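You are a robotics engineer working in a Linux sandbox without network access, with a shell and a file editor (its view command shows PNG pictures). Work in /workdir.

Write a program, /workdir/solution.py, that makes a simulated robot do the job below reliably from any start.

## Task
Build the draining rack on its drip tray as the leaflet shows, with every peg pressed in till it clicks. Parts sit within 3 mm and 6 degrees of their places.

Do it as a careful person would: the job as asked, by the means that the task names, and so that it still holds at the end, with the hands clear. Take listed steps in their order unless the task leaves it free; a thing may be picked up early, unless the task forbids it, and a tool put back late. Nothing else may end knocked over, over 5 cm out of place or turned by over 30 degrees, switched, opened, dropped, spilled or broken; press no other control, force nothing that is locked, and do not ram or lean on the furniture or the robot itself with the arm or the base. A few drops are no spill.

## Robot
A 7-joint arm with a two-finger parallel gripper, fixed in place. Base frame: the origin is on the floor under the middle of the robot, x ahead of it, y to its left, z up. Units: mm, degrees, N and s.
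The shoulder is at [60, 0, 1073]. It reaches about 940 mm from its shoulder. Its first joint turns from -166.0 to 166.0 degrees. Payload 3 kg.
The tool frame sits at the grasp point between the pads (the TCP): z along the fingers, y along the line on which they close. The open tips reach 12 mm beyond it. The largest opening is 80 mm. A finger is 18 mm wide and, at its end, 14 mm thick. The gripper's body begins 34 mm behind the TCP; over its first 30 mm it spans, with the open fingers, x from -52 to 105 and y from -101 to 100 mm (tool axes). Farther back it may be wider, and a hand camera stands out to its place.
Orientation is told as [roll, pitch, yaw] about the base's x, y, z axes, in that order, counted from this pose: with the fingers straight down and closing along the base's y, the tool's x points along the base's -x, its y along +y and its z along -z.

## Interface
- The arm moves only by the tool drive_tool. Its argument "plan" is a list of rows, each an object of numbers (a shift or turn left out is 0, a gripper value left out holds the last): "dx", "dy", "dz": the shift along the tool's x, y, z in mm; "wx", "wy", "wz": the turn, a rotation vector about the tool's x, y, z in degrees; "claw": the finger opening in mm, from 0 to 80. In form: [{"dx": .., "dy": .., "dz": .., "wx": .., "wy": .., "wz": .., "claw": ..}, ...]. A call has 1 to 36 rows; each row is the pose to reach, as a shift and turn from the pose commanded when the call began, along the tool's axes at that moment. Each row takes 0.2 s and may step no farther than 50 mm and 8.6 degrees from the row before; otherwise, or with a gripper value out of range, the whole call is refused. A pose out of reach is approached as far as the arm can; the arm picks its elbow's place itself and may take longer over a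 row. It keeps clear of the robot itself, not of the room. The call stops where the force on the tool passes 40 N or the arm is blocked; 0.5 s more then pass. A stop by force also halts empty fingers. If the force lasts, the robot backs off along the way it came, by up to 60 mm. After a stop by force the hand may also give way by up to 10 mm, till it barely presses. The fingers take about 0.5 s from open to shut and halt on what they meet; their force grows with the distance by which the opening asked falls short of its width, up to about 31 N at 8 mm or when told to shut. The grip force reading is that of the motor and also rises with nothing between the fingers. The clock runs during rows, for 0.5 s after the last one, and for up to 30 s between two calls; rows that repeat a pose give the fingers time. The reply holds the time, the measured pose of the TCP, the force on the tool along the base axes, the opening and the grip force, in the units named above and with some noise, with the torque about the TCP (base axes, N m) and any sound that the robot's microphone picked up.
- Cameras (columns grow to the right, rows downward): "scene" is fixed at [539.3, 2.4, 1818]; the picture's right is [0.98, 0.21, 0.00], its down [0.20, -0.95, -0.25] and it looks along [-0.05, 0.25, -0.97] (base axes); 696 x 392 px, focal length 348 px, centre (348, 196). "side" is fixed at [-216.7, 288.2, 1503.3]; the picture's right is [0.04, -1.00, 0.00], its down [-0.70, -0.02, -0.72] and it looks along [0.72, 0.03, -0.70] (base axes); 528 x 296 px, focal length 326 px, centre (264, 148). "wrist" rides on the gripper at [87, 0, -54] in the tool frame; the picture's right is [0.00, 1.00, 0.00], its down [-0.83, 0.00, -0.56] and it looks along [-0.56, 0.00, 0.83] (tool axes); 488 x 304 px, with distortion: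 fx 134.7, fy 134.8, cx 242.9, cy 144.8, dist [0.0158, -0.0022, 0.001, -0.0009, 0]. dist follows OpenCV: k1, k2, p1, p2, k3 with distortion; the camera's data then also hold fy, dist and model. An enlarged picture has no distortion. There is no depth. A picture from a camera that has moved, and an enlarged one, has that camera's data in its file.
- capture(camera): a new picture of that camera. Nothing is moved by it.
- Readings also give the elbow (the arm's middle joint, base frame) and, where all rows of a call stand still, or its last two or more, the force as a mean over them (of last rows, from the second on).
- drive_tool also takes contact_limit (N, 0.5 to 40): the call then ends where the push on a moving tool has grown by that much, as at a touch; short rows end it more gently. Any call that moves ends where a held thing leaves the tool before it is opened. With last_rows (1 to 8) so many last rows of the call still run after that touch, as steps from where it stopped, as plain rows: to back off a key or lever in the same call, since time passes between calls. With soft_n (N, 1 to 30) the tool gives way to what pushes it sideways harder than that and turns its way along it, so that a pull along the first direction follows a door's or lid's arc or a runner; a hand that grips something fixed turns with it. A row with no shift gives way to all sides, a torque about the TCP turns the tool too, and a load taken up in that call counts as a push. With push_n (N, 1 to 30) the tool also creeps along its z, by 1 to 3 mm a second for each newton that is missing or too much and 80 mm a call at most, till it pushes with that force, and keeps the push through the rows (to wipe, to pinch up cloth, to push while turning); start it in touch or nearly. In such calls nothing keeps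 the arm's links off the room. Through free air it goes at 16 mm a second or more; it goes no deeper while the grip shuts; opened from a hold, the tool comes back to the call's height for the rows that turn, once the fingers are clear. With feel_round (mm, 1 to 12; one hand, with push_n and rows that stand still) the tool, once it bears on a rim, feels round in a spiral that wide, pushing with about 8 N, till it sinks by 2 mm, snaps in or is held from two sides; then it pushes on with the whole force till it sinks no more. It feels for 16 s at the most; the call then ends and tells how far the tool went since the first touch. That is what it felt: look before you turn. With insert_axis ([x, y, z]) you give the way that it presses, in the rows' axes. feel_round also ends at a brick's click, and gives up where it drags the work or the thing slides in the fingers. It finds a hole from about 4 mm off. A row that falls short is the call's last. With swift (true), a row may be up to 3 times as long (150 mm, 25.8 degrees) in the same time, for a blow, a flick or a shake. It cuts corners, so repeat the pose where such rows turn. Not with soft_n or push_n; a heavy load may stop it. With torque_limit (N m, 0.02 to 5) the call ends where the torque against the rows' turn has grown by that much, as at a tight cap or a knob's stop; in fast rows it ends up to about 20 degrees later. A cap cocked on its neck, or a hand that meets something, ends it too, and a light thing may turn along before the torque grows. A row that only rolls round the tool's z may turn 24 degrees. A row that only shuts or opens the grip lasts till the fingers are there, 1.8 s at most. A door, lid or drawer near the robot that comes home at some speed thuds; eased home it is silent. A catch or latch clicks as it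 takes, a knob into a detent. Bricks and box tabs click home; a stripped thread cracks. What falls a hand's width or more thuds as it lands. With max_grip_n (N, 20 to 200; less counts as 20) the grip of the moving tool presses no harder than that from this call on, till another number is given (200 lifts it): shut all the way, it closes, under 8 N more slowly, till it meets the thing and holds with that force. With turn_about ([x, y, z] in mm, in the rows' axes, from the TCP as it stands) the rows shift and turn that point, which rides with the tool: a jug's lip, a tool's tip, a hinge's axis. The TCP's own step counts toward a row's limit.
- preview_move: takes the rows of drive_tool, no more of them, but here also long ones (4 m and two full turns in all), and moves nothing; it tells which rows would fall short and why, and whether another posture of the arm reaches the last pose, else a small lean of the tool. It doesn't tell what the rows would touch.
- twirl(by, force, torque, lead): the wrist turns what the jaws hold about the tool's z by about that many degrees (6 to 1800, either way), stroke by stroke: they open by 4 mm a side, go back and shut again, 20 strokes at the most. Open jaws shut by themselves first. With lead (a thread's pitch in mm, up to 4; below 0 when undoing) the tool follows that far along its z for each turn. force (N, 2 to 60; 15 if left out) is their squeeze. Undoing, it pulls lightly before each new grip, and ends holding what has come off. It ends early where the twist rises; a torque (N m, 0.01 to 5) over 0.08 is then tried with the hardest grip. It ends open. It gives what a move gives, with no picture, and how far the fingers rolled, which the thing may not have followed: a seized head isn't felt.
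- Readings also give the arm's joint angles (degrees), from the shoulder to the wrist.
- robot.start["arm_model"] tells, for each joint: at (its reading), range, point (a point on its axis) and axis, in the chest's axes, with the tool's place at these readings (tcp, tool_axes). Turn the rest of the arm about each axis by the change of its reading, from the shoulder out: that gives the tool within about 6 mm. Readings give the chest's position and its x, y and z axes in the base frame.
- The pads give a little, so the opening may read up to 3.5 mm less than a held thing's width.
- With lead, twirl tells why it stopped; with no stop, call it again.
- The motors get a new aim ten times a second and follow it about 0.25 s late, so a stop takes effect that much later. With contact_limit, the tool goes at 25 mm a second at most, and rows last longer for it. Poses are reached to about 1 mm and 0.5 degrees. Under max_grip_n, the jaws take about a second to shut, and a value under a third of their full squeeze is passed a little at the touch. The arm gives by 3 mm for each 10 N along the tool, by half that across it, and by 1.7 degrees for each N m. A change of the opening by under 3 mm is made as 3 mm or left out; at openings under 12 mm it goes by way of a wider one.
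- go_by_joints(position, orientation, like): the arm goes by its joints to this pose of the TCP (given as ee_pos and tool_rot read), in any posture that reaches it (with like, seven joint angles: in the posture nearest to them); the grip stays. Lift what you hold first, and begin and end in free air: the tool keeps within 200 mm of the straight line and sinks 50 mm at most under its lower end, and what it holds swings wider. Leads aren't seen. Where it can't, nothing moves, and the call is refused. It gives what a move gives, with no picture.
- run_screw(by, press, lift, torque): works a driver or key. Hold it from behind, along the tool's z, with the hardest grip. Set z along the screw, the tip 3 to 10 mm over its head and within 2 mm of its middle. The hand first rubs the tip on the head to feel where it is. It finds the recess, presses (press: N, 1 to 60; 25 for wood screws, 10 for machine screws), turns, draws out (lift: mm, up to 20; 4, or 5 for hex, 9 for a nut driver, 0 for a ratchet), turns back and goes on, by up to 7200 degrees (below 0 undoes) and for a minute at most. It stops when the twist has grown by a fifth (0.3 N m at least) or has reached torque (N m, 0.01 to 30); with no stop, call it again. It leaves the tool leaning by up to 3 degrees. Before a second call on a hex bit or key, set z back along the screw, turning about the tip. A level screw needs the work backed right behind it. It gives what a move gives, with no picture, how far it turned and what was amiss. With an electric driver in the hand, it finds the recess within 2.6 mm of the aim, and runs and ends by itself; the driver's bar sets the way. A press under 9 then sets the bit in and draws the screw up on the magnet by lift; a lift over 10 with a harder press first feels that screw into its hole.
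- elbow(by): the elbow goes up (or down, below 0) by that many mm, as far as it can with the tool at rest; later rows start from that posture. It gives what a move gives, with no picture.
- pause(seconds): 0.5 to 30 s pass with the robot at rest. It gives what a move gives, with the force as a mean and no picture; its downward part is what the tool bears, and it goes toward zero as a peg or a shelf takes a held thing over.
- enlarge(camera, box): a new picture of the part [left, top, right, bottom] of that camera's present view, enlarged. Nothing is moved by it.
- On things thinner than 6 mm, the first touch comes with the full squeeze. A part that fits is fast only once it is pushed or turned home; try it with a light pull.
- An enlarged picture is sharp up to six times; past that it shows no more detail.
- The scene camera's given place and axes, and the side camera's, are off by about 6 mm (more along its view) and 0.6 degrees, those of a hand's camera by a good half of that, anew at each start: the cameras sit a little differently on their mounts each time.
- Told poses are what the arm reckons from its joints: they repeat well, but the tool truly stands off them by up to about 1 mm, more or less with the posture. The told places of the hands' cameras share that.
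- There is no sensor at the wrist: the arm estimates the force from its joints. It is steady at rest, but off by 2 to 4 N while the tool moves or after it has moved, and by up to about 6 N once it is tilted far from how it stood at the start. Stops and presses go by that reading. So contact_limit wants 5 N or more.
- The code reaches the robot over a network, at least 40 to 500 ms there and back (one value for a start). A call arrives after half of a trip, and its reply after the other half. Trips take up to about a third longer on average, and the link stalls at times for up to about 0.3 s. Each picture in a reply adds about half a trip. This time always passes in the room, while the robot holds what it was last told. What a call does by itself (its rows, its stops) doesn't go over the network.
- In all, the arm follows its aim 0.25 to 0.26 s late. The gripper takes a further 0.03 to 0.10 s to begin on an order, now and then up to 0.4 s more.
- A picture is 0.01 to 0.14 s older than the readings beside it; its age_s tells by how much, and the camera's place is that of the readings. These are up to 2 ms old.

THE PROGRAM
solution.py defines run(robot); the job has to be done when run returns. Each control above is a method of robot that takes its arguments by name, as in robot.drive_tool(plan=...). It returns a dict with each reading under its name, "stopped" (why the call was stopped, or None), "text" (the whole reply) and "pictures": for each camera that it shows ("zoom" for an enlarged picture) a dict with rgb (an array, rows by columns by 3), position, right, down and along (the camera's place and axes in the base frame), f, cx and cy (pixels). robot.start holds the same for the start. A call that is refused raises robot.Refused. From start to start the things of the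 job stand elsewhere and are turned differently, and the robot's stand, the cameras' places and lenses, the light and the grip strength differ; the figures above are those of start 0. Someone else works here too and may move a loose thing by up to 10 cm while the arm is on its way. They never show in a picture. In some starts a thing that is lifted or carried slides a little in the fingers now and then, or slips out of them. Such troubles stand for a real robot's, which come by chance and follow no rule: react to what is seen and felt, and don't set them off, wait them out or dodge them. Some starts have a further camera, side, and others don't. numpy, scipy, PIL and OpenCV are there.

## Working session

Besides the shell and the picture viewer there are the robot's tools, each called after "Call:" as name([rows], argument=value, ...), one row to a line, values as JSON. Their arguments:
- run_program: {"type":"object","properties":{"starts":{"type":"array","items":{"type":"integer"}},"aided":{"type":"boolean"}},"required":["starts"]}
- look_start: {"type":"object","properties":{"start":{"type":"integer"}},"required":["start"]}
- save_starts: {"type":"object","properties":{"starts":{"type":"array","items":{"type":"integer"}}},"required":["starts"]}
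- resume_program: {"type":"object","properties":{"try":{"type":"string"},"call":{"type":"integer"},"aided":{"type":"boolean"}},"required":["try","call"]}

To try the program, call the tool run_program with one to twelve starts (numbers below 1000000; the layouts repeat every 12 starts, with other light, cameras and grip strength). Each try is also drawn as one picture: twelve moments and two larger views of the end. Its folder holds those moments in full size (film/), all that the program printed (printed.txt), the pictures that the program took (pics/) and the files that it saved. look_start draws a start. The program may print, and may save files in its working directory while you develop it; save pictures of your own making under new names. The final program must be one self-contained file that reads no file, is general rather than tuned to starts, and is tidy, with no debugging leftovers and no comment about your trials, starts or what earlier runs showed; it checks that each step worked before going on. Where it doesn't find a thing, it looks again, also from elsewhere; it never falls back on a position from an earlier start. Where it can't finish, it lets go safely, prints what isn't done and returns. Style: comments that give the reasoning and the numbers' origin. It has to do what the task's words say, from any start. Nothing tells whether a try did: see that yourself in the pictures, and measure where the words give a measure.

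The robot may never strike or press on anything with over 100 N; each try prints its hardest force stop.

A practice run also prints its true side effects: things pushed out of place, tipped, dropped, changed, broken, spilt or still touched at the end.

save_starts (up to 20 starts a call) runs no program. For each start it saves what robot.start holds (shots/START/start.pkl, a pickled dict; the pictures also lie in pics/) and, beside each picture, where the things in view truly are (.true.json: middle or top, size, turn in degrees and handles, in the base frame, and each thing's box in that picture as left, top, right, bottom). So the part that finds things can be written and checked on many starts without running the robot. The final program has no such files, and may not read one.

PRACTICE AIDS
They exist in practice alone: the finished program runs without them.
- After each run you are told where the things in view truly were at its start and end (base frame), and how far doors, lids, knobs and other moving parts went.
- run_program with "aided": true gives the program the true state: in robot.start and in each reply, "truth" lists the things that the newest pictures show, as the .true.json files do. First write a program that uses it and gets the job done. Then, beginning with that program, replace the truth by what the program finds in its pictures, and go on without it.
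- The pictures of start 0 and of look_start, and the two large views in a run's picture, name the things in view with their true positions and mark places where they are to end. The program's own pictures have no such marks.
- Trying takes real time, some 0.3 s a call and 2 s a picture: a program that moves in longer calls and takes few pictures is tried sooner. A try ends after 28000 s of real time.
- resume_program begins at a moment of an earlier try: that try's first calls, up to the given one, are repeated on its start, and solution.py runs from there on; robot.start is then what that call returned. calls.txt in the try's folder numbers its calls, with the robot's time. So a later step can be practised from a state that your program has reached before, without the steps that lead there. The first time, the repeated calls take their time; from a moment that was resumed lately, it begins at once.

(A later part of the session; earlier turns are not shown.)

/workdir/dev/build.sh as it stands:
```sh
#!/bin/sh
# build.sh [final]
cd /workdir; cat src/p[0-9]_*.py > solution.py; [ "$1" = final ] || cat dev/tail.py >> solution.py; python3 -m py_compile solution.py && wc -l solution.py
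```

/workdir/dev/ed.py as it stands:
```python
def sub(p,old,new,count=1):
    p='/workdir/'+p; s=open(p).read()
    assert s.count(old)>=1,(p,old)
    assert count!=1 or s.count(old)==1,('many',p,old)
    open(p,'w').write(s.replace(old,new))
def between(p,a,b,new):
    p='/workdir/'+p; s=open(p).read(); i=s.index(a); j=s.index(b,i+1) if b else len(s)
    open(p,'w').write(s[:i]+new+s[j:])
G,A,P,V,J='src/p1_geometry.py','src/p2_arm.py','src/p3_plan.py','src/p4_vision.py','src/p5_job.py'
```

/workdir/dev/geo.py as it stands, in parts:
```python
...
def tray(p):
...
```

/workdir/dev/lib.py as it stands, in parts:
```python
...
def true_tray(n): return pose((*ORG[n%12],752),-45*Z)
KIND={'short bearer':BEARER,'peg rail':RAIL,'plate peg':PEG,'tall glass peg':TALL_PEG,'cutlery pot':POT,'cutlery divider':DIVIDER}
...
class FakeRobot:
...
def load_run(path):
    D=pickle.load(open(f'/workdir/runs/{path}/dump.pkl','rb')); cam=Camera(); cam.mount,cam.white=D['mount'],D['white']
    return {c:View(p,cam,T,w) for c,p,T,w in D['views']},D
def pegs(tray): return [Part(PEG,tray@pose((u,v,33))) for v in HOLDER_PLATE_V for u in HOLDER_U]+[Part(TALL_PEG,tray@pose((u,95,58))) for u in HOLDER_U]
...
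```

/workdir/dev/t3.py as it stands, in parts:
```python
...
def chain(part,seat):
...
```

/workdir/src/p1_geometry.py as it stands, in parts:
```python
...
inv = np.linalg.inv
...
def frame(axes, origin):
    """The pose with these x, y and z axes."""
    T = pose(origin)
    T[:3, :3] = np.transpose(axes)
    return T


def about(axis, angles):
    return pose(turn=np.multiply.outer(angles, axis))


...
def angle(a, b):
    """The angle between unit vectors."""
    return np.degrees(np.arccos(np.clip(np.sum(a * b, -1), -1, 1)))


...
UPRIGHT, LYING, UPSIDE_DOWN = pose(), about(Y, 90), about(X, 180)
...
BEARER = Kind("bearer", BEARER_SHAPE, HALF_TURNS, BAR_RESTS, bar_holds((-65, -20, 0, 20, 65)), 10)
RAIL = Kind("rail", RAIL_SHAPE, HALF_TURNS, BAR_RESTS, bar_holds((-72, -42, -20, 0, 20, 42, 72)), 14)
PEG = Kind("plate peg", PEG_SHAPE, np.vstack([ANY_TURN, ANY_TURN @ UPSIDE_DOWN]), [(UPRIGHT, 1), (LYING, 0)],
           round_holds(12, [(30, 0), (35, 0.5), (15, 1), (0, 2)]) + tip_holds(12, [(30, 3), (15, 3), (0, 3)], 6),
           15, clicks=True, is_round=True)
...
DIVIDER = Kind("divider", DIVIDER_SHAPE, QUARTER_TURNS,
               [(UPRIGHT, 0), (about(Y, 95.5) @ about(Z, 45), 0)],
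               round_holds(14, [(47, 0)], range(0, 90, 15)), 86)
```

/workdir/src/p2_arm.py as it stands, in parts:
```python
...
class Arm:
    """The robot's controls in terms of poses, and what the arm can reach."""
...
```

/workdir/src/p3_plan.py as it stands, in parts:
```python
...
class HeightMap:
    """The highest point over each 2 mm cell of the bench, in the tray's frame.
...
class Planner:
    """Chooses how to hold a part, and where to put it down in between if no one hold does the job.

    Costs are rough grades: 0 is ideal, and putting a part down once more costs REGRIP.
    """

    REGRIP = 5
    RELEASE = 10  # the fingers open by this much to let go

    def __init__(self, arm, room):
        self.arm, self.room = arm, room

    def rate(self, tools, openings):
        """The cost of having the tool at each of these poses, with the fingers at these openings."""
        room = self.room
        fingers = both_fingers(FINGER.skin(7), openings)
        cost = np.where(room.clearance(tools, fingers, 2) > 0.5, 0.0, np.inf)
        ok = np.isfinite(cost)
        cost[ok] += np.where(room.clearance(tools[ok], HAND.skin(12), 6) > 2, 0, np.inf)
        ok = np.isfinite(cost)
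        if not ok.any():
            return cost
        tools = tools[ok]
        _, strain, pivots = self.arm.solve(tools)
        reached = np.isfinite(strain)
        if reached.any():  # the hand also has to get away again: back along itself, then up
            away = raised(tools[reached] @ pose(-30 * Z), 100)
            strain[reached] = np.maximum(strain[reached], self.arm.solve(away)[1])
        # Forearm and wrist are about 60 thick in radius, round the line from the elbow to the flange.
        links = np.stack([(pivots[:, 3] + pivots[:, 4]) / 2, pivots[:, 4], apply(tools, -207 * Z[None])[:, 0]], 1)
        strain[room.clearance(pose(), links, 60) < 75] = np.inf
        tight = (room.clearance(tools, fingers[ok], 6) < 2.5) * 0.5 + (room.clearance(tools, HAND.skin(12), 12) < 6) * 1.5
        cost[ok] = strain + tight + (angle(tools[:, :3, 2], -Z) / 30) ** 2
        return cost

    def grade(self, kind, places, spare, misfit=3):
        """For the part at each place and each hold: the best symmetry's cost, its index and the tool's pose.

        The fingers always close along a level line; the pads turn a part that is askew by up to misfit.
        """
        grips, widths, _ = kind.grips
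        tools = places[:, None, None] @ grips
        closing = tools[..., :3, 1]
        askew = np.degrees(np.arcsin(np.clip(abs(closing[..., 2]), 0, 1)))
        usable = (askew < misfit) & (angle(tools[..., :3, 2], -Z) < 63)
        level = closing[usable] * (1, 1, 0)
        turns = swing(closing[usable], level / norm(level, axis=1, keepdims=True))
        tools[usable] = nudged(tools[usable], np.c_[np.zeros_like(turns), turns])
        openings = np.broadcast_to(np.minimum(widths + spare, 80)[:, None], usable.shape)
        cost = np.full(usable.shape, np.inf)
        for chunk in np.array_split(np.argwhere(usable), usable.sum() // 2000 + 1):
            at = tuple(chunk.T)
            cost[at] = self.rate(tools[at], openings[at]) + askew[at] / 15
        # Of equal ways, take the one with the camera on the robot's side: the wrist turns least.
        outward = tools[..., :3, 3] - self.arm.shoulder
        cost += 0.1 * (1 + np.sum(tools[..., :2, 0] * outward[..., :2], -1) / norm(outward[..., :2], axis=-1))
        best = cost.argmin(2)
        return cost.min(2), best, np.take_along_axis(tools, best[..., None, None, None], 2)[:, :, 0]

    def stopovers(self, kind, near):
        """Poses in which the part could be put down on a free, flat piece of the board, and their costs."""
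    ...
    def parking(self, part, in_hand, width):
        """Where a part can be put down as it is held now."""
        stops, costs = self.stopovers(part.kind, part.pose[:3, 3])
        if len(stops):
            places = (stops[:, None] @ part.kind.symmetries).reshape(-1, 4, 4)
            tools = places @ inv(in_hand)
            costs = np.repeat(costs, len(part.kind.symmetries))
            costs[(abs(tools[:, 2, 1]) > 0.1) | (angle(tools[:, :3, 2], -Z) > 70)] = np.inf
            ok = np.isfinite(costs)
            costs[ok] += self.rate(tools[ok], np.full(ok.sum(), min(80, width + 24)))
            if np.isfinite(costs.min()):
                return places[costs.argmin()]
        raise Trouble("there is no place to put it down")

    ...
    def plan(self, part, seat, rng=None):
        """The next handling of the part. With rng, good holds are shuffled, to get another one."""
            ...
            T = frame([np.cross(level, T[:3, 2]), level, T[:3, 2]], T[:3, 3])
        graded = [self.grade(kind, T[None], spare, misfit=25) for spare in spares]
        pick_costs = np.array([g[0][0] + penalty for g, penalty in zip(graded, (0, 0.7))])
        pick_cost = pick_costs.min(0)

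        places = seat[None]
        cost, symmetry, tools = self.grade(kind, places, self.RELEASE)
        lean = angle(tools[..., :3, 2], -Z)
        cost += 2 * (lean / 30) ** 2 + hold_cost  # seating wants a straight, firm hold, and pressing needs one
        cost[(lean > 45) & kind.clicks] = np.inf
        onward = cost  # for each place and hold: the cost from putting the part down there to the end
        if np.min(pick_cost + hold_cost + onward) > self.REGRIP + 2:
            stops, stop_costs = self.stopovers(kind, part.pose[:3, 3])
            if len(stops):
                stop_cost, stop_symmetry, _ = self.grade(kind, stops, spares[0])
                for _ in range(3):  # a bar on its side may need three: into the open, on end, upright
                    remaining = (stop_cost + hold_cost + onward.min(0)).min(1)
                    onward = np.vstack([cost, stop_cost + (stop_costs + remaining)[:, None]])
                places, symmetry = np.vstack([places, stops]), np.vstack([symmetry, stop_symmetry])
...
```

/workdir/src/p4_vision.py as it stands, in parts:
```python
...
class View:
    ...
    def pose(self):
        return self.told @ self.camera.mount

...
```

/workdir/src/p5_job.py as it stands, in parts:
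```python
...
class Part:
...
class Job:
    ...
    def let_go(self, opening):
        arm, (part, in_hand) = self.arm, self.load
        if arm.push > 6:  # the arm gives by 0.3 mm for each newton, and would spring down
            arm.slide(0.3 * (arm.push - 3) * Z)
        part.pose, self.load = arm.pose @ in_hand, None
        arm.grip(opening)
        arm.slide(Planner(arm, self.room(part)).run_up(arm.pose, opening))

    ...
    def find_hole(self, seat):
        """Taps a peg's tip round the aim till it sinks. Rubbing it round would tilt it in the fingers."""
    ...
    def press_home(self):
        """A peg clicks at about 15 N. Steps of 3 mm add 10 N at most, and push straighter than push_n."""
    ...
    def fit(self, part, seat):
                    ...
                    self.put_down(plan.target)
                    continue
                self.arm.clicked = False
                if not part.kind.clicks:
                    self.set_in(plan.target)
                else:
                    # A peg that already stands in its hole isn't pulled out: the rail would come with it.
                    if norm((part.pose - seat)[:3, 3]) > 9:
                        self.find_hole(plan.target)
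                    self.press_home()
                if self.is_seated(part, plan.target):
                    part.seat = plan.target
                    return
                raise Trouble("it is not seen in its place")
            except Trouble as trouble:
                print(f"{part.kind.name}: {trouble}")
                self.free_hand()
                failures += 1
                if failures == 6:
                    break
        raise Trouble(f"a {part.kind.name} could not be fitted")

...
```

```bash
cd /workdir/dev; cat > t4.py <<'E'
from lib import *
V,D=load_run('013_start1205'); tray=D['tray']; K={k.name:k for k in KIND.values()}
parts=[Part(K[n],p) for n,p in D['parts']]; arm=Arm(FakeRobot(5))
for p in parts: print(p.kind.name,(inv(tray)@p.pose)[:3,3].round(),p.pose[2,2].round(2))
peg=[p for p in parts if p.kind is PEG and abs(p.pose[2,2])<.5][0]
room=HeightMap(tray,[p for p in parts if p is not peg]); P=Planner(arm,room)
T=tray@pose((-250,0,-1),45*Z)@LYING
stops,c=P.stopovers(PEG,T[:3,3])
for s,k in zip(stops,c): print((inv(tray)@s)[:3,3].round(),s[2,2].round(),k)
g,w,hc=PEG.grips
level=np.cross(Z,T[:3,2]); T=frame([np.cross(level,T[:3,2]),level,T[:3,2]],T[:3,3])
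pc=P.grade(PEG,T[None],24,25)[0][0]
sc=P.grade(PEG,stops,24)[0]
seat=P.grade(PEG,(tray@pose((21,-42.5,63)))[None],10)[0][0]
for i in np.where(np.isfinite(pc))[0]: print(i,g[i,0][:3,3],g[i,0][:3,2],pc[i],sc[:,i],seat[i])
print(seat)
E
python3 t4.py; python3 t3.py
```

```text
plate peg [-63.  42.  63.] 1.0
plate peg [-20.  42.  63.] 1.0
plate peg [21. 42. 61.] 1.0
plate peg [64. 43. 61.] 1.0
plate peg [-62. -42.  62.] 1.0
plate peg [-255.   24.   -3.] 0.01
plate peg [280.  40.  33.] 1.0
plate peg [330.  40.  33.] 1.0
tall peg [280.  95.  58.] 1.0
tall peg [330.  95.  58.] 1.0
pot [481.  84.  38.] 1.0
divider [562. -35.  -6.] -0.09
rail [ 0. 42. 25.] 1.0
rail [  1. -43.  25.] 1.0
bearer [92. -0. 13.] 1.0
bearer [-92.  -0.  13.] 1.0
[-255.   -5.   33.] 1.0 6.015259001795236
[-255.   -5.   -1.] 0.0 5.015259001795236
[-255.   -5.   -1.] 0.0 5.015259001795236
[-255.   -5.   -1.] 0.0 5.015259001795236
[-255.   -5.   -1.] 0.0 5.015259001795236
[-255.   -5.   -1.] 0.0 5.015259001795236
[-255.   -5.   -1.] 0.0 5.015259001795236
[-255.   -5.   -1.] 0.0 5.015259001795236
[-255.   -5.   -1.] 0.0 5.015259001795236
74 [-9.59  0.   30.  ] [ 0.87  0.   -0.5 ] 1.5676995678507615 [ inf 1.56 1.57 1.52 1.52 1.56 1.57 1.52 1.52] 5.333069213429455
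76 [-9.59  0.   15.  ] [ 0.87  0.   -0.5 ] 1.569618481557407 [ inf 1.56 1.57 1.52 1.52 1.56 1.57 1.52 1.52] 5.927256126336304
78 [-9.59  0.    0.  ] [ 0.87  0.   -0.5 ] 1.5715898101197887 [ inf 1.56 1.57 1.52 1.52 1.56 1.57 1.52 1.52] inf
79 [ 8.62  0.   30.  ] [-0.97  0.   -0.26] 0.8860264508142004 [ inf  inf 0.89 0.76 0.76  inf 0.89 0.76 0.76] inf
80 [-8.62  0.   30.  ] [ 0.97  0.   -0.26] 0.8139735491858469 [ inf 0.8  0.81 0.76 0.76 0.8  0.81 0.76 0.76] inf
81 [ 8.62  0.   15.  ] [-0.97  0.   -0.26] 0.8838861806794343 [ inf 2.31 0.88 0.76 0.76 2.31 0.88 0.76 0.76] inf
82 [-8.62  0.   15.  ] [ 0.97  0.   -0.26] 0.8161138193206133 [ inf 0.8  0.82 0.76 0.76 0.8  0.82 0.76 0.76] inf
83 [8.62 0.   0.  ] [-0.97  0.   -0.26] 0.8816874493694928 [ inf 0.81 0.88 0.76 0.76 0.81 0.88 0.76 0.76] inf
84 [-8.62  0.    0.  ] [ 0.97  0.   -0.26] 0.8183125506305552 [ inf 0.81 0.82 0.76 0.76 0.81 0.82 0.76 0.76] inf
85 [ 6.7  0.  30. ] [-1.  0. -0.] 0.5719207892674757 [ inf 2.06 0.57 0.51 0.51 2.06 0.57 0.51 0.51] inf
86 [-6.7  0.  30. ] [ 1.  0. -0.] 0.5627026736073927 [ inf 0.55 0.56 0.51 0.5  0.55 0.56 0.51 0.5 ] inf
87 [ 6.7  0.  15. ] [-1.  0. -0.] 0.5695296388172955 [ inf 0.56 0.57 0.51 0.51 0.56 0.57 0.51 0.51] inf
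88 [-6.7  0.  15. ] [ 1.  0. -0.] 0.5649184442975596 [ inf 0.55 0.57 0.51 0.5  0.55 0.57 0.51 0.5 ] inf
89 [6.7 0.  0. ] [-1.  0. -0.] 0.5671947384498647 [ inf 0.56 0.57 0.51 0.51 0.56 0.57 0.51 0.51] inf
90 [-6.7  0.   0. ] [ 1.  0. -0.] 0.5671947384498642 [ inf 0.56 0.57 0.51 0.51 0.56 0.57 0.51 0.51] inf
[0.   0.11 0.16 0.45 0.51 1.02 1.08 1.89 1.86 3.02 2.96 4.21 5.2   inf  inf  inf  inf  inf  inf  inf  inf 0.   0.11 0.16 0.45 0.5  1.01 1.08 1.81 1.86 2.86 2.96 4.21
 5.21  inf  inf  inf  inf  inf  inf 0.   0.11 0.17 0.45 0.55 1.26 1.18 2.03 1.96 3.01 3.49 4.18 5.97  inf  inf  inf  inf  inf  inf  inf  inf 2.99 4.61 4.83  inf  inf
  inf  inf  inf  inf  inf  inf 4.83 4.11 5.33 4.2  5.93 4.91  inf  inf  inf  inf  inf  inf  inf  inf  inf  inf  inf  inf  inf]
plate peg no way to take it
plate peg no way to take it
plate peg no way to take it
plate peg no way to take it
plate peg no way to take it
plate peg no way to take it
plate peg 30>60 g[-2. -9. 30.] [ 420. -125.] up1 1.1s | 0>0 g[ 0.  0. 30.] [ 21. -42.] up1 0.6s
tall peg 29>60 g[ 6. -4. 50.] [-255.   -5.] up1 0.9s | 0>0 g[-0. -0. 52.] [150. -55.] up1 0.3s
tall peg 29>60 g[ 6. -4. 50.] [-255.   -5.] up1 0.9s | 0>0 g[-0. -0. 52.] [150. -55.] up1 0.3s
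tall peg 29>60 g[ 6. -4. 50.] [-255.   -5.] up1 1.0s | 0>0 g[-0. -0. 52.] [150. -55.] up1 0.3s
pot 40>50 g[-0. -0. 28.] [-255.   -5.] up1 1.2s | 0>0 g[-0. -0. 28.] [173.  45.] up1 0.5s
pot 40>50 g[-0. -0. 28.] [-255.   -5.] up1 1.1s | 0>0 g[-0. -0. 28.] [173.  45.] up1 0.5s
pot 50>40 g[-0.  0. 28.] [173.  45.] up1 1.2s
pot 45>45 g[  0.  -0. -30.] [-255.   -5.] up0 1.2s | 50>40 g[-0.  0. 28.] [173.  45.] up1 0.6s
bearer no way to take it
```

```bash
cd /workdir/dev; python3 - <<'E'
from ed import *
sub(P,"usable = (askew < misfit) & (angle(tools[..., :3, 2], -Z) < 63)","usable = (askew < misfit) & (angle(tools[..., :3, 2], -Z) < self.MOST_LEAN)")
sub(P,"""    RELEASE = 10  # the fingers open by this much to let go
""","""    RELEASE = 10     # the fingers open by this much to let go
    MOST_LEAN = 78   # of the tool from straight down; beyond that the wrist comes too near the bench
    PRESS_LEAN = 45  # at more of a lean a peg is only stood in its hole, and then gripped anew from above
""")
sub(P,"""        cost += 2 * (lean / 30) ** 2 + hold_cost  # seating wants a straight, firm hold, and pressing needs one
        cost[(lean > 45) & kind.clicks] = np.inf
""","""        # Seating wants a straight, firm hold.
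        cost += np.where(kind.clicks & (lean > self.PRESS_LEAN), self.REGRIP - 1, 2 * (lean / 30) ** 2 + hold_cost)
""")
sub(P,"(angle(tools[:, :3, 2], -Z) > 70)] = np.inf","(angle(tools[:, :3, 2], -Z) > self.MOST_LEAN + 5)] = np.inf")
sub(J,"""                        self.find_hole(plan.target)
                    self.press_home()
""","""                        self.find_hole(plan.target)
                    if angle(self.arm.pose[:3, 2], -Z) > Planner.PRESS_LEAN:
                        self.let_go(self.arm.width + Planner.RELEASE)
                        continue
                    self.press_home()
""")
E
cat >> t3.py <<'E'
parts=[p for p in parts if not (p.kind is PEG and abs((inv(tray)@p.pose)[0,3])<100 and (inv(tray)@p.pose)[0,3]>0 or p.kind is PEG and abs((inv(tray)@p.pose)[1,3]+42)<3)]
for yaw in (0,45,90,135): chain(Part(PEG,tray@pose((-250,0,-1),yaw*Z)@LYING),tray@pose((21,42.5,63)))
for yaw in (0,45,90,135): chain(Part(PEG,tray@pose((30,0,6),yaw*Z)@LYING),tray@pose((21,42.5,63)))
E
python3 t3.py
```

```text
plate peg 31>60 g[ 5. -8. 30.] [ 21. -42.] up1 1.3s
plate peg 30>60 g[ 5. -8. 30.] [ 21. -42.] up1 1.3s
plate peg 30>60 g[ 5. -8. 30.] [ 21. -42.] up1 1.3s
plate peg 30>60 g[ 5. -8. 30.] [ 21. -42.] up1 1.2s
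plate peg 30>60 g[ 5. -8. 30.] [ 21. -42.] up1 1.2s
plate peg no way to take it
plate peg 15>75 g[ 8. -2. 30.] [ 21. -42.] up1 1.2s
tall peg 29>60 g[ 5. -5. 50.] [150. -55.] up1 1.1s
tall peg 29>60 g[ 5. -5. 50.] [150. -55.] up1 1.0s
tall peg 29>60 g[ 5. -5. 50.] [150. -55.] up1 1.0s
pot 40>50 g[-0. -0. 28.] [-255.   -5.] up1 1.2s | 0>0 g[-0. -0. 28.] [173.  45.] up1 0.6s
pot 40>50 g[-0. -0. 28.] [-255.   -5.] up1 1.2s | 0>0 g[-0. -0. 28.] [173.  45.] up1 0.6s
pot 50>40 g[-0.  0. 28.] [173.  45.] up1 1.1s
pot 45>45 g[  0.  -0. -30.] [-255.   -5.] up0 1.2s | 50>40 g[-0.  0. 28.] [173.  45.] up1 0.6s
bearer no way to take it
plate peg 30>60 g[ 7.  7. 30.] [21. 42.] up1 1.1s
plate peg 30>60 g[ 7.  7. 30.] [21. 42.] up1 1.4s
plate peg 15>75 g[ 7.  4. 30.] [21. 42.] up1 1.3s
plate peg 15>75 g[ 7.  4. 30.] [21. 42.] up1 1.2s
plate peg no way to take it
plate peg no way to take it
plate peg 0>0 g[-7.  0. -0.] [-225.   10.] up0 1.3s | 30>60 g[ 7.  7. 30.] [21. 42.] up1 0.6s
plate peg no way to take it
```

```bash
cd /workdir/dev; cat > t4.py <<'E'
from lib import *
tray=true_tray(5); arm=Arm(FakeRobot(5))
def chain(part,seat,others):
    room=HeightMap(tray,others); out=[]
    for i in range(5):
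        t=time.time()
        try: r=Planner(arm,room).plan(part,seat)
        except Trouble as e: out.append(str(e)); break
        out.append('%.0f>%.0f g%s %s up%.0f %.1fs'%(angle(r.pick[:3,2],-Z),angle((r.target@inv(r.in_hand))[:3,2],-Z),inv(r.in_hand)[:3,3].round(),(inv(tray)@r.target)[:2,3].round(),r.target[2,2],time.time()-t))
        part=Part(part.kind,r.target)
        if r.final: break
    print(part.kind.name,' | '.join(out))
for yaw in (0,70,140):
    chain(Part(BEARER,tray@pose((-250,0,6),yaw*Z)@UPSIDE_DOWN),tray@pose((-92,0,13),90*Z),pegs(tray))
    chain(Part(RAIL,tray@pose((-250,0,6),yaw*Z)@UPSIDE_DOWN),tray@pose((0,42.5,25)),pegs(tray))
    chain(Part(BEARER,tray@pose((-250,0,3),yaw*Z)@about(X,90)),tray@pose((-92,0,13),90*Z),pegs(tray))
    chain(Part(DIVIDER,tray@pose((-250,0,13),yaw*Z)@about(Y, 95.5) @ about(Z, 45)),tray@pose((173,45,58)),pegs(tray))
E
python3 t4.py; cd ..; dev/build.sh
```

```text
bearer 30>60 g[-20.  -0. -13.] [-255.   -5.] up0 2.4s | 75>15 g[ 0.  0. 13.] [-92.  -0.] up1 1.5s
rail 30>60 g[  0.   0. -13.] [-255.   -5.] up0 2.6s | 75>15 g[20. -0.  8.] [-0. 42.] up1 1.9s
bearer 45>45 g[-65.  10.   0.] [-255.   -5.] up0 2.2s | 75>15 g[ 0.  0. 13.] [-92.  -0.] up1 1.7s
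divider 46>50 g[-0. -0. 47.] [-255.   -5.] up1 1.5s | 0>0 g[-0. -0. 47.] [173.  45.] up1 0.3s
bearer 30>60 g[-20.   0. -13.] [-255.   -5.] up0 2.2s | 75>15 g[ 0.  0. 13.] [-92.  -0.] up1 1.6s
rail 30>60 g[  0.   0. -13.] [-255.   -5.] up0 2.4s | 75>15 g[20. -0.  8.] [-0. 42.] up1 2.0s
bearer 45>45 g[-65.  10.   0.] [-255.   -5.] up0 2.1s | 75>15 g[ 0.  0. 13.] [-92.  -0.] up1 1.6s
divider 21>75 g[ 0. -0. 47.] [-255.   -5.] up1 1.5s | 0>0 g[-0. -0. 47.] [173.  45.] up1 0.2s
bearer 30>60 g[-20.  -0. -13.] [-255.   -5.] up0 2.1s | 75>15 g[ 0.  0. 13.] [-92.  -0.] up1 1.7s
rail 30>60 g[  0.  -0. -13.] [-255.   -5.] up0 2.3s | 75>15 g[20. -0.  8.] [-0. 42.] up1 1.8s
bearer 30>60 g[-20.  10.   0.] [-255.   -5.] up0 2.4s | 75>15 g[ 0.  0. 13.] [-92.  -0.] up1 1.6s
divider 21>75 g[-0.  0. 47.] [-255.   -5.] up1 1.6s | 0>0 g[-0. -0. 47.] [173.  45.] up1 0.3s
1622 solution.py
```

```bash
cd /workdir/dev; python3 - <<'E'
from ed import *
sub(P,"""        cost[ok] = strain + tight + (angle(tools[:, :3, 2], -Z) / 30) ** 2
""","""        lean = angle(tools[:, :3, 2], -Z)
        cost[ok] = strain + tight + (lean / 30) ** 2 + 2 * (lean > 65)
""")
E
cd ..; dev/build.sh; cd dev; python3 t3.py | head -8
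```

```text
1623 solution.py
plate peg 31>60 g[ 5. -8. 30.] [ 21. -42.] up1 1.3s
plate peg 30>60 g[ 5. -8. 30.] [ 21. -42.] up1 1.2s
plate peg 30>60 g[ 5. -8. 30.] [ 21. -42.] up1 1.3s
plate peg 30>60 g[ 5. -8. 30.] [ 21. -42.] up1 1.3s
plate peg 30>60 g[ 5. -8. 30.] [ 21. -42.] up1 1.3s
plate peg no way to take it
plate peg 30>60 g[ 2. -9. 15.] [ 21. -42.] up1 1.3s
tall peg 29>60 g[ 5. -5. 50.] [150. -55.] up1 1.0s
```

Call:
run_program(starts=[1205,2402,2403,2404,2406,2407,2409,2411], aided=true)

```text
start 1205: the program ran to its end; ended at 682 s after 638 calls; force stops 0; side effects: none; picture: runs/014_start1205/film.png
truly, at the start (base frame, mm): short bearer middle [342.0, 250.0, 758.0], turned 143.0 degrees; short bearer middle [251.0, 499.0, 758.0], turned 45.0 degrees; peg rail middle [197.0, 520.0, 758.0], turned 46.0 degrees; peg rail middle [122.0, 624.0, 743.0], turned -136.0 degrees; cutlery pot middle [827.0, 90.0, 790.0], turned -90.0 degrees; cutlery divider middle [801.0, -51.0, 749.0], turned -147.0 degrees; plate peg middle [537.0, 85.0, 785.0], turned -45.0 degrees; plate peg middle [576.0, 124.0, 785.0], turned -45.0 degrees; plate peg middle [615.0, 163.0, 785.0], turned -45.0 degrees; plate peg middle [654.0, 202.0, 785.0], turned -45.0 degrees; plate peg middle [573.0, 49.0, 785.0], turned -45.0 degrees; plate peg middle [612.0, 88.0, 785.0], turned -45.0 degrees; plate peg middle [651.0, 127.0, 785.0], turned -45.0 degrees; plate peg middle [689.0, 166.0, 785.0], turned -45.0 degrees; tall glass peg middle [693.0, 240.0, 810.0], turned -45.0 degrees; tall glass peg middle [728.0, 205.0, 810.0], turned -45.0 degrees
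truly, at the end (base frame, mm): short bearer middle [493.0, 306.0, 765.0], turned -135.0 degrees; short bearer middle [363.0, 436.0, 765.0], turned 45.0 degrees; peg rail middle [467.0, 404.0, 783.0], turned 60.0 degrees; peg rail middle [398.0, 341.0, 777.0], turned -45.0 degrees; cutlery pot middle [827.0, 90.0, 790.0], turned -90.0 degrees; cutlery divider middle [801.0, -51.0, 749.0], turned -147.0 degrees; plate peg middle [503.0, 462.0, 807.0], turned -84.0 degrees; plate peg middle [462.0, 390.0, 824.0], turned -65.0 degrees; plate peg middle [615.0, 163.0, 785.0], turned -45.0 degrees; plate peg middle [654.0, 202.0, 785.0], turned -45.0 degrees; plate peg middle [483.0, 427.0, 816.0], turned -79.0 degrees; plate peg middle [612.0, 88.0, 785.0], turned -45.0 degrees; plate peg middle [651.0, 127.0, 785.0], turned -45.0 degrees; plate peg middle [689.0, 166.0, 785.0], turned -45.0 degrees; tall glass peg middle [693.0, 240.0, 810.0], turned -45.0 degrees; tall glass peg middle [728.0, 205.0, 810.0], turned -45.0 degrees
rail: it is no longer where it was
plate peg: its hole was not found
plate peg: it is not seen in its place
plate peg: it is not seen in its place
plate peg: it is not seen in its place
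plate peg: it is not seen in its place
plate peg: it is not seen in its place
Stopped: a plate peg could not be fitted

start 2402: the program ran to its end; ended at 836 s after 670 calls; force stops 0; side effects: none; picture: runs/014_start2402/film.png
truly, at the start (base frame, mm): short bearer middle [396.0, 566.0, 758.0], turned 45.0 degrees; short bearer middle [357.0, 605.0, 758.0], turned 45.0 degrees; peg rail middle [332.0, 658.0, 758.0], turned 45.0 degrees; peg rail middle [233.0, 692.0, 758.0], turned -113.0 degrees; cutlery pot middle [938.0, 231.0, 790.0], turned 151.0 degrees; cutlery divider middle [797.0, 64.0, 799.0], turned -60.0 degrees; plate peg middle [643.0, 191.0, 785.0], turned -45.0 degrees; plate peg middle [682.0, 230.0, 785.0], turned -45.0 degrees; plate peg middle [721.0, 269.0, 785.0], turned -45.0 degrees; plate peg middle [760.0, 308.0, 785.0], turned -45.0 degrees; plate peg middle [679.0, 156.0, 785.0], turned -45.0 degrees; plate peg middle [718.0, 194.0, 785.0], turned -45.0 degrees; plate peg middle [757.0, 233.0, 785.0], turned -45.0 degrees; plate peg middle [796.0, 272.0, 785.0], turned -45.0 degrees; tall glass peg middle [799.0, 346.0, 810.0], turned -45.0 degrees; tall glass peg middle [834.0, 311.0, 810.0], turned -45.0 degrees
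truly, at the end (base frame, mm): short bearer middle [470.0, 542.0, 765.0], turned 45.0 degrees; short bearer middle [600.0, 412.0, 765.0], turned 45.0 degrees; peg rail middle [565.0, 507.0, 777.0], turned 135.0 degrees; peg rail middle [505.0, 447.0, 777.0], turned -45.0 degrees; cutlery pot middle [688.0, 386.0, 797.0], turned 162.0 degrees; cutlery divider middle [688.0, 385.0, 810.0], turned -45.0 degrees; plate peg middle [520.0, 552.0, 815.0], turned -18.0 degrees; plate peg middle [580.0, 492.0, 815.0], turned -20.0 degrees; plate peg middle [461.0, 492.0, 815.0], turned -23.0 degrees; plate peg middle [520.0, 432.0, 815.0], turned 5.0 degrees; plate peg middle [550.0, 522.0, 815.0], turned -12.0 degrees; plate peg middle [609.0, 463.0, 815.0], turned -15.0 degrees; plate peg middle [491.0, 462.0, 815.0], turned -19.0 degrees; plate peg middle [550.0, 402.0, 815.0], turned -92.0 degrees; tall glass peg middle [602.0, 332.0, 817.0], turned -23.0 degrees; tall glass peg middle [636.0, 299.0, 817.0], turned -54.0 degrees
The rack is built.

start 2403: the program ran to its end; ended at 983 s after 764 calls; force stops 0; side effects: none; picture: runs/014_start2403/film.png
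truly, at the start (base frame, mm): short bearer middle [396.0, 566.0, 758.0], turned 45.0 degrees; short bearer middle [357.0, 605.0, 758.0], turned 45.0 degrees; peg rail middle [322.0, 702.0, 758.0], turned 30.0 degrees; peg rail middle [358.0, 450.0, 758.0], turned 133.0 degrees; cutlery pot middle [568.0, 213.0, 790.0], turned -15.0 degrees; cutlery divider middle [783.0, 176.0, 799.0], turned -87.0 degrees; plate peg middle [643.0, 191.0, 785.0], turned -45.0 degrees; plate peg middle [682.0, 230.0, 785.0], turned -45.0 degrees; plate peg middle [721.0, 269.0, 785.0], turned -45.0 degrees; plate peg middle [760.0, 308.0, 785.0], turned -45.0 degrees; plate peg middle [679.0, 156.0, 785.0], turned -45.0 degrees; plate peg middle [718.0, 194.0, 785.0], turned -45.0 degrees; plate peg middle [757.0, 233.0, 785.0], turned -45.0 degrees; plate peg middle [796.0, 272.0, 785.0], turned -45.0 degrees; tall glass peg middle [799.0, 346.0, 810.0], turned -45.0 degrees; tall glass peg middle [834.0, 311.0, 810.0], turned -45.0 degrees
truly, at the end (base frame, mm): short bearer middle [599.0, 413.0, 765.0], turned 45.0 degrees; short bearer middle [469.0, 543.0, 765.0], turned 45.0 degrees; peg rail middle [505.0, 449.0, 777.0], turned -45.0 degrees; peg rail middle [564.0, 508.0, 777.0], turned 135.0 degrees; cutlery pot middle [688.0, 386.0, 797.0], turned -18.0 degrees; cutlery divider middle [688.0, 385.0, 810.0], turned -45.0 degrees; plate peg middle [519.0, 553.0, 815.0], turned -19.0 degrees; plate peg middle [579.0, 493.0, 815.0], turned -44.0 degrees; plate peg middle [460.0, 493.0, 815.0], turned -5.0 degrees; plate peg middle [520.0, 434.0, 815.0], turned 4.0 degrees; plate peg middle [549.0, 523.0, 815.0], turned -13.0 degrees; plate peg middle [608.0, 464.0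, 815.0], turned -30.0 degrees; plate peg middle [490.0, 464.0, 815.0], turned -79.0 degrees; plate peg middle [549.0, 404.0, 815.0], turned -58.0 degrees; tall glass peg middle [602.0, 333.0, 817.0], turned -24.0 degrees; tall glass peg middle [636.0, 299.0, 817.0], turned -23.0 degrees
plate peg: the arm did not get there
plate peg: the arm did not get there
tall peg: the arm did not get there
tall peg: it is not seen in its place
The rack is built.

start 2404: the program ran to its end; ended at 1119 s after 850 calls; force stops 0; side effects: none; picture: runs/014_start2404/film.png
truly, at the start (base frame, mm): short bearer middle [356.0, 687.0, 758.0], turned 50.0 degrees; short bearer middle [359.0, 470.0, 758.0], turned 42.0 degrees; peg rail middle [368.0, 552.0, 758.0], turned 45.0 degrees; peg rail middle [329.0, 590.0, 758.0], turned 45.0 degrees; cutlery pot middle [947.0, 103.0, 790.0], turned 141.0 degrees; cutlery divider middle [863.0, 75.0, 799.0], turned -102.0 degrees; plate peg middle [679.0, 85.0, 785.0], turned -45.0 degrees; plate peg middle [718.0, 124.0, 785.0], turned -45.0 degrees; plate peg middle [757.0, 163.0, 785.0], turned -45.0 degrees; plate peg middle [796.0, 202.0, 785.0], turned -45.0 degrees; plate peg middle [714.0, 49.0, 785.0], turned -45.0 degrees; plate peg middle [753.0, 88.0, 785.0], turned -45.0 degrees; plate peg middle [792.0, 127.0, 785.0], turned -45.0 degrees; plate peg middle [831.0, 166.0, 785.0], turned -45.0 degrees; tall glass peg middle [834.0, 240.0, 810.0], turned -45.0 degrees; tall glass peg middle [870.0, 205.0, 810.0], turned -45.0 degrees
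truly, at the end (base frame, mm): short bearer middle [505.0, 436.0, 765.0], turned 45.0 degrees; short bearer middle [635.0, 306.0, 765.0], turned 45.0 degrees; peg rail middle [600.0, 401.0, 777.0], turned -45.0 degrees; peg rail middle [541.0, 341.0, 777.0], turned -45.0 degrees; cutlery pot middle [723.0, 280.0, 797.0], turned 75.0 degrees; cutlery divider middle [723.0, 279.0, 810.0], turned -45.0 degrees; plate peg middle [556.0, 446.0, 815.0], turned -6.0 degrees; plate peg middle [615.0, 386.0, 815.0], turned -24.0 degrees; plate peg middle [496.0, 386.0, 815.0], turned -14.0 degrees; plate peg middle [556.0, 327.0, 815.0], turned -15.0 degrees; plate peg middle [586.0, 419.0, 821.0], turned 0.0 degrees; plate peg middle [645.0, 357.0, 815.0], turned -20.0 degrees; plate peg middle [526.0, 356.0, 815.0], turned -152.0 degrees; plate peg middle [586.0, 297.0, 815.0], turned -105.0 degrees; tall glass peg middle [637.0, 227.0, 817.0], turned -48.0 degrees; tall glass peg middle [671.0, 193.0, 817.0], turned -60.0 degrees
rail: it is no longer where it was
plate peg: it slipped out of the fingers
plate peg: it slipped out of the fingers
pot: no way to take it
pot: no way to take it
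pot: no way to take it
pot: no way to take it
The rack is built.

start 2406: the program ran to its end; ended at 956 s after 747 calls; force stops 1, the hardest at 40 N; side effects: none; picture: runs/014_start2406/film.png
truly, at the start (base frame, mm): short bearer middle [391.0, 323.0, 758.0], turned -39.0 degrees; short bearer middle [357.0, 534.0, 758.0], turned 45.0 degrees; peg rail middle [332.0, 587.0, 758.0], turned 45.0 degrees; peg rail middle [262.0, 619.0, 758.0], turned 65.0 degrees; cutlery pot middle [921.0, 120.0, 790.0], turned -43.0 degrees; cutlery divider middle [739.0, -28.0, 799.0], turned 57.0 degrees; plate peg middle [643.0, 120.0, 785.0], turned -45.0 degrees; plate peg middle [682.0, 159.0, 785.0], turned -45.0 degrees; plate peg middle [721.0, 198.0, 785.0], turned -45.0 degrees; plate peg middle [760.0, 237.0, 785.0], turned -45.0 degrees; plate peg middle [679.0, 85.0, 785.0], turned -45.0 degrees; plate peg middle [718.0, 124.0, 785.0], turned -45.0 degrees; plate peg middle [757.0, 163.0, 785.0], turned -45.0 degrees; plate peg middle [796.0, 202.0, 785.0], turned -45.0 degrees; tall glass peg middle [799.0, 276.0, 810.0], turned -45.0 degrees; tall glass peg middle [834.0, 240.0, 810.0], turned -45.0 degrees
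truly, at the end (base frame, mm): short bearer middle [599.0, 341.0, 765.0], turned 45.0 degrees; short bearer middle [469.0, 471.0, 765.0], turned 45.0 degrees; peg rail middle [564.0, 436.0, 777.0], turned -45.0 degrees; peg rail middle [504.0, 377.0, 777.0], turned -45.0 degrees; cutlery pot middle [687.0, 315.0, 797.0], turned 9.0 degrees; cutlery divider middle [686.0, 314.0, 810.0], turned 43.0 degrees; plate peg middle [519.0, 481.0, 815.0], turned 77.0 degrees; plate peg middle [579.0, 421.0, 815.0], turned -14.0 degrees; plate peg middle [460.0, 422.0, 815.0], turned -17.0 degrees; plate peg middle [519.0, 362.0, 815.0], turned -2.0 degrees; plate peg middle [549.0, 451.0, 815.0], turned 0.0 degrees; plate peg middle [608.0, 391.0, 815.0], turned -26.0 degrees; plate peg middle [489.0, 392.0, 816.0], turned -13.0 degrees; plate peg middle [549.0, 332.0, 815.0], turned -105.0 degrees; tall glass peg middle [601.0, 261.0, 817.0], turned -18.0 degrees; tall glass peg middle [635.0, 227.0, 817.0], turned -47.0 degrees
plate peg: it slipped out of the fingers
plate peg: it has slid too far in the fingers
plate peg: it did not click
plate peg: it did not click
The rack is built.

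start 2407: the program ran to its end; ended at 1013 s after 907 calls; force stops 0; side effects: none; picture: runs/014_start2407/film.png
truly, at the start (base frame, mm): short bearer middle [351.0, 293.0, 758.0], turned 140.0 degrees; short bearer middle [244.0, 518.0, 758.0], turned -129.0 degrees; peg rail middle [234.0, 581.0, 758.0], turned 45.0 degrees; peg rail middle [169.0, 673.0, 752.0], turned -145.0 degrees; cutlery pot middle [827.0, 116.0, 790.0], turned -165.0 degrees; cutlery divider middle [666.0, 13.0, 799.0], turned 83.0 degrees; plate peg middle [573.0, 120.0, 785.0], turned -45.0 degrees; plate peg middle [612.0, 159.0, 785.0], turned -45.0 degrees; plate peg middle [651.0, 198.0, 785.0], turned -45.0 degrees; plate peg middle [689.0, 237.0, 785.0], turned -45.0 degrees; plate peg middle [608.0, 85.0, 785.0], turned -45.0 degrees; plate peg middle [647.0, 124.0, 785.0], turned -45.0 degrees; plate peg middle [686.0, 163.0, 785.0], turned -45.0 degrees; plate peg middle [725.0, 202.0, 785.0], turned -45.0 degrees; tall glass peg middle [728.0, 276.0, 810.0], turned -45.0 degrees; tall glass peg middle [764.0, 240.0, 810.0], turned -45.0 degrees
truly, at the end (base frame, mm): short bearer middle [528.0, 342.0, 765.0], turned -135.0 degrees; short bearer middle [398.0, 472.0, 765.0], turned -135.0 degrees; peg rail middle [494.0, 437.0, 777.0], turned 135.0 degrees; peg rail middle [433.0, 377.0, 777.0], turned -45.0 degrees; cutlery pot middle [617.0, 316.0, 797.0], turned -159.0 degrees; cutlery divider middle [616.0, 316.0, 810.0], turned 132.0 degrees; plate peg middle [449.0, 482.0, 815.0], turned -34.0 degrees; plate peg middle [509.0, 422.0, 815.0], turned -16.0 degrees; plate peg middle [389.0, 422.0, 815.0], turned -19.0 degrees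; plate peg middle [448.0, 363.0, 815.0], turned 22.0 degrees; plate peg middle [479.0, 452.0, 815.0], turned -28.0 degrees; plate peg middle [538.0, 392.0, 815.0], turned -41.0 degrees; plate peg middle [419.0, 392.0, 816.0], turned -15.0 degrees; plate peg middle [478.0, 333.0, 815.0], turned -92.0 degrees; tall glass peg middle [530.0, 262.0, 817.0], turned -22.0 degrees; tall glass peg middle [565.0, 229.0, 817.0], turned -35.0 degrees
plate peg: its hole was not found
plate peg: its hole was not found
plate peg: the arm did not get there
plate peg: it is not seen in its place
The rack is built.

start 2409: the program ran to its end; ended at 925 s after 704 calls; force stops 0; side effects: none; picture: runs/014_start2409/film.png
truly, at the start (base frame, mm): short bearer middle [395.0, 313.0, 758.0], turned -42.0 degrees; short bearer middle [237.0, 558.0, 758.0], turned 51.0 degrees; peg rail middle [368.0, 552.0, 758.0], turned 45.0 degrees; peg rail middle [329.0, 590.0, 758.0], turned 45.0 degrees; cutlery pot middle [932.0, 62.0, 790.0], turned 120.0 degrees; cutlery divider middle [738.0, -1.0, 799.0], turned -154.0 degrees; plate peg middle [679.0, 85.0, 785.0], turned -45.0 degrees; plate peg middle [718.0, 124.0, 785.0], turned -45.0 degrees; plate peg middle [757.0, 163.0, 785.0], turned -45.0 degrees; plate peg middle [796.0, 202.0, 785.0], turned -45.0 degrees; plate peg middle [714.0, 49.0, 785.0], turned -45.0 degrees; plate peg middle [753.0, 88.0, 785.0], turned -45.0 degrees; plate peg middle [792.0, 127.0, 785.0], turned -45.0 degrees; plate peg middle [831.0, 166.0, 785.0], turned -45.0 degrees; tall glass peg middle [834.0, 240.0, 810.0], turned -45.0 degrees; tall glass peg middle [870.0, 205.0, 810.0], turned -45.0 degrees
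truly, at the end (base frame, mm): short bearer middle [634.0, 305.0, 765.0], turned 45.0 degrees; short bearer middle [504.0, 436.0, 765.0], turned 45.0 degrees; peg rail middle [599.0, 401.0, 777.0], turned -45.0 degrees; peg rail middle [539.0, 341.0, 777.0], turned -45.0 degrees; cutlery pot middle [932.0, 62.0, 790.0], turned 120.0 degrees; cutlery divider middle [738.0, -1.0, 799.0], turned -154.0 degrees; plate peg middle [555.0, 445.0, 815.0], turned -6.0 degrees; plate peg middle [614.0, 386.0, 815.0], turned -24.0 degrees; plate peg middle [495.0, 385.0, 816.0], turned -13.0 degrees; plate peg middle [554.0, 327.0, 815.0], turned -15.0 degrees; plate peg middle [584.0, 416.0, 815.0], turned -90.0 degrees; plate peg middle [644.0, 356.0, 815.0], turned -42.0 degrees; plate peg middle [525.0, 356.0, 815.0], turned -25.0 degrees; plate peg middle [587.0, 356.0, 758.0], turned -86.0 degrees; tall glass peg middle [834.0, 240.0, 810.0], turned -45.0 degrees; tall glass peg middle [870.0, 205.0, 810.0], turned -45.0 degrees
plate peg: it slipped out of the fingers
plate peg: it did not click
plate peg: it was not found
plate peg: it was not found
plate peg: it was not found
plate peg: it was not found
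plate peg: it was not found
Stopped: a plate peg could not be fitted

start 2411: the program ran to its end; ended at 704 s after 600 calls; force stops 0; side effects: none; picture: runs/014_start2411/film.png
truly, at the start (base frame, mm): short bearer middle [327.0, 269.0, 758.0], turned -56.0 degrees; short bearer middle [295.0, 409.0, 758.0], turned -133.0 degrees; peg rail middle [297.0, 481.0, 758.0], turned 45.0 degrees; peg rail middle [190.0, 537.0, 756.0], turned 77.0 degrees; cutlery pot middle [702.0, -122.0, 790.0], turned 165.0 degrees; cutlery divider middle [769.0, -30.0, 799.0], turned -18.0 degrees; plate peg middle [608.0, 14.0, 785.0], turned -45.0 degrees; plate peg middle [647.0, 53.0, 785.0], turned -45.0 degrees; plate peg middle [686.0, 92.0, 785.0], turned -45.0 degrees; plate peg middle [725.0, 131.0, 785.0], turned -45.0 degrees; plate peg middle [643.0, -21.0, 785.0], turned -45.0 degrees; plate peg middle [682.0, 18.0, 785.0], turned -45.0 degrees; plate peg middle [721.0, 57.0, 785.0], turned -45.0 degrees; plate peg middle [760.0, 95.0, 785.0], turned -45.0 degrees; tall glass peg middle [764.0, 170.0, 810.0], turned -45.0 degrees; tall glass peg middle [799.0, 134.0, 810.0], turned -45.0 degrees
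truly, at the end (base frame, mm): short bearer middle [433.0, 366.0, 765.0], turned -135.0 degrees; short bearer middle [564.0, 236.0, 765.0], turned -135.0 degrees; peg rail middle [529.0, 331.0, 777.0], turned -45.0 degrees; peg rail middle [469.0, 272.0, 777.0], turned -45.0 degrees; cutlery pot middle [653.0, 209.0, 797.0], turned -168.0 degrees; cutlery divider middle [652.0, 208.0, 810.0], turned 45.0 degrees; plate peg middle [484.0, 375.0, 815.0], turned 0.0 degrees; plate peg middle [544.0, 316.0, 816.0], turned -18.0 degrees; plate peg middle [424.0, 317.0, 815.0], turned -8.0 degrees; plate peg middle [484.0, 257.0, 815.0], turned 48.0 degrees; plate peg middle [514.0, 345.0, 815.0], turned -13.0 degrees; plate peg middle [573.0, 286.0, 815.0], turned -14.0 degrees; plate peg middle [454.0, 287.0, 815.0], turned -79.0 degrees; plate peg middle [514.0, 228.0, 815.0], turned -7.0 degrees; tall glass peg middle [566.0, 156.0, 817.0], turned -43.0 degrees; tall glass peg middle [601.0, 122.0, 817.0], turned -39.0 degrees
The rack is built.
```

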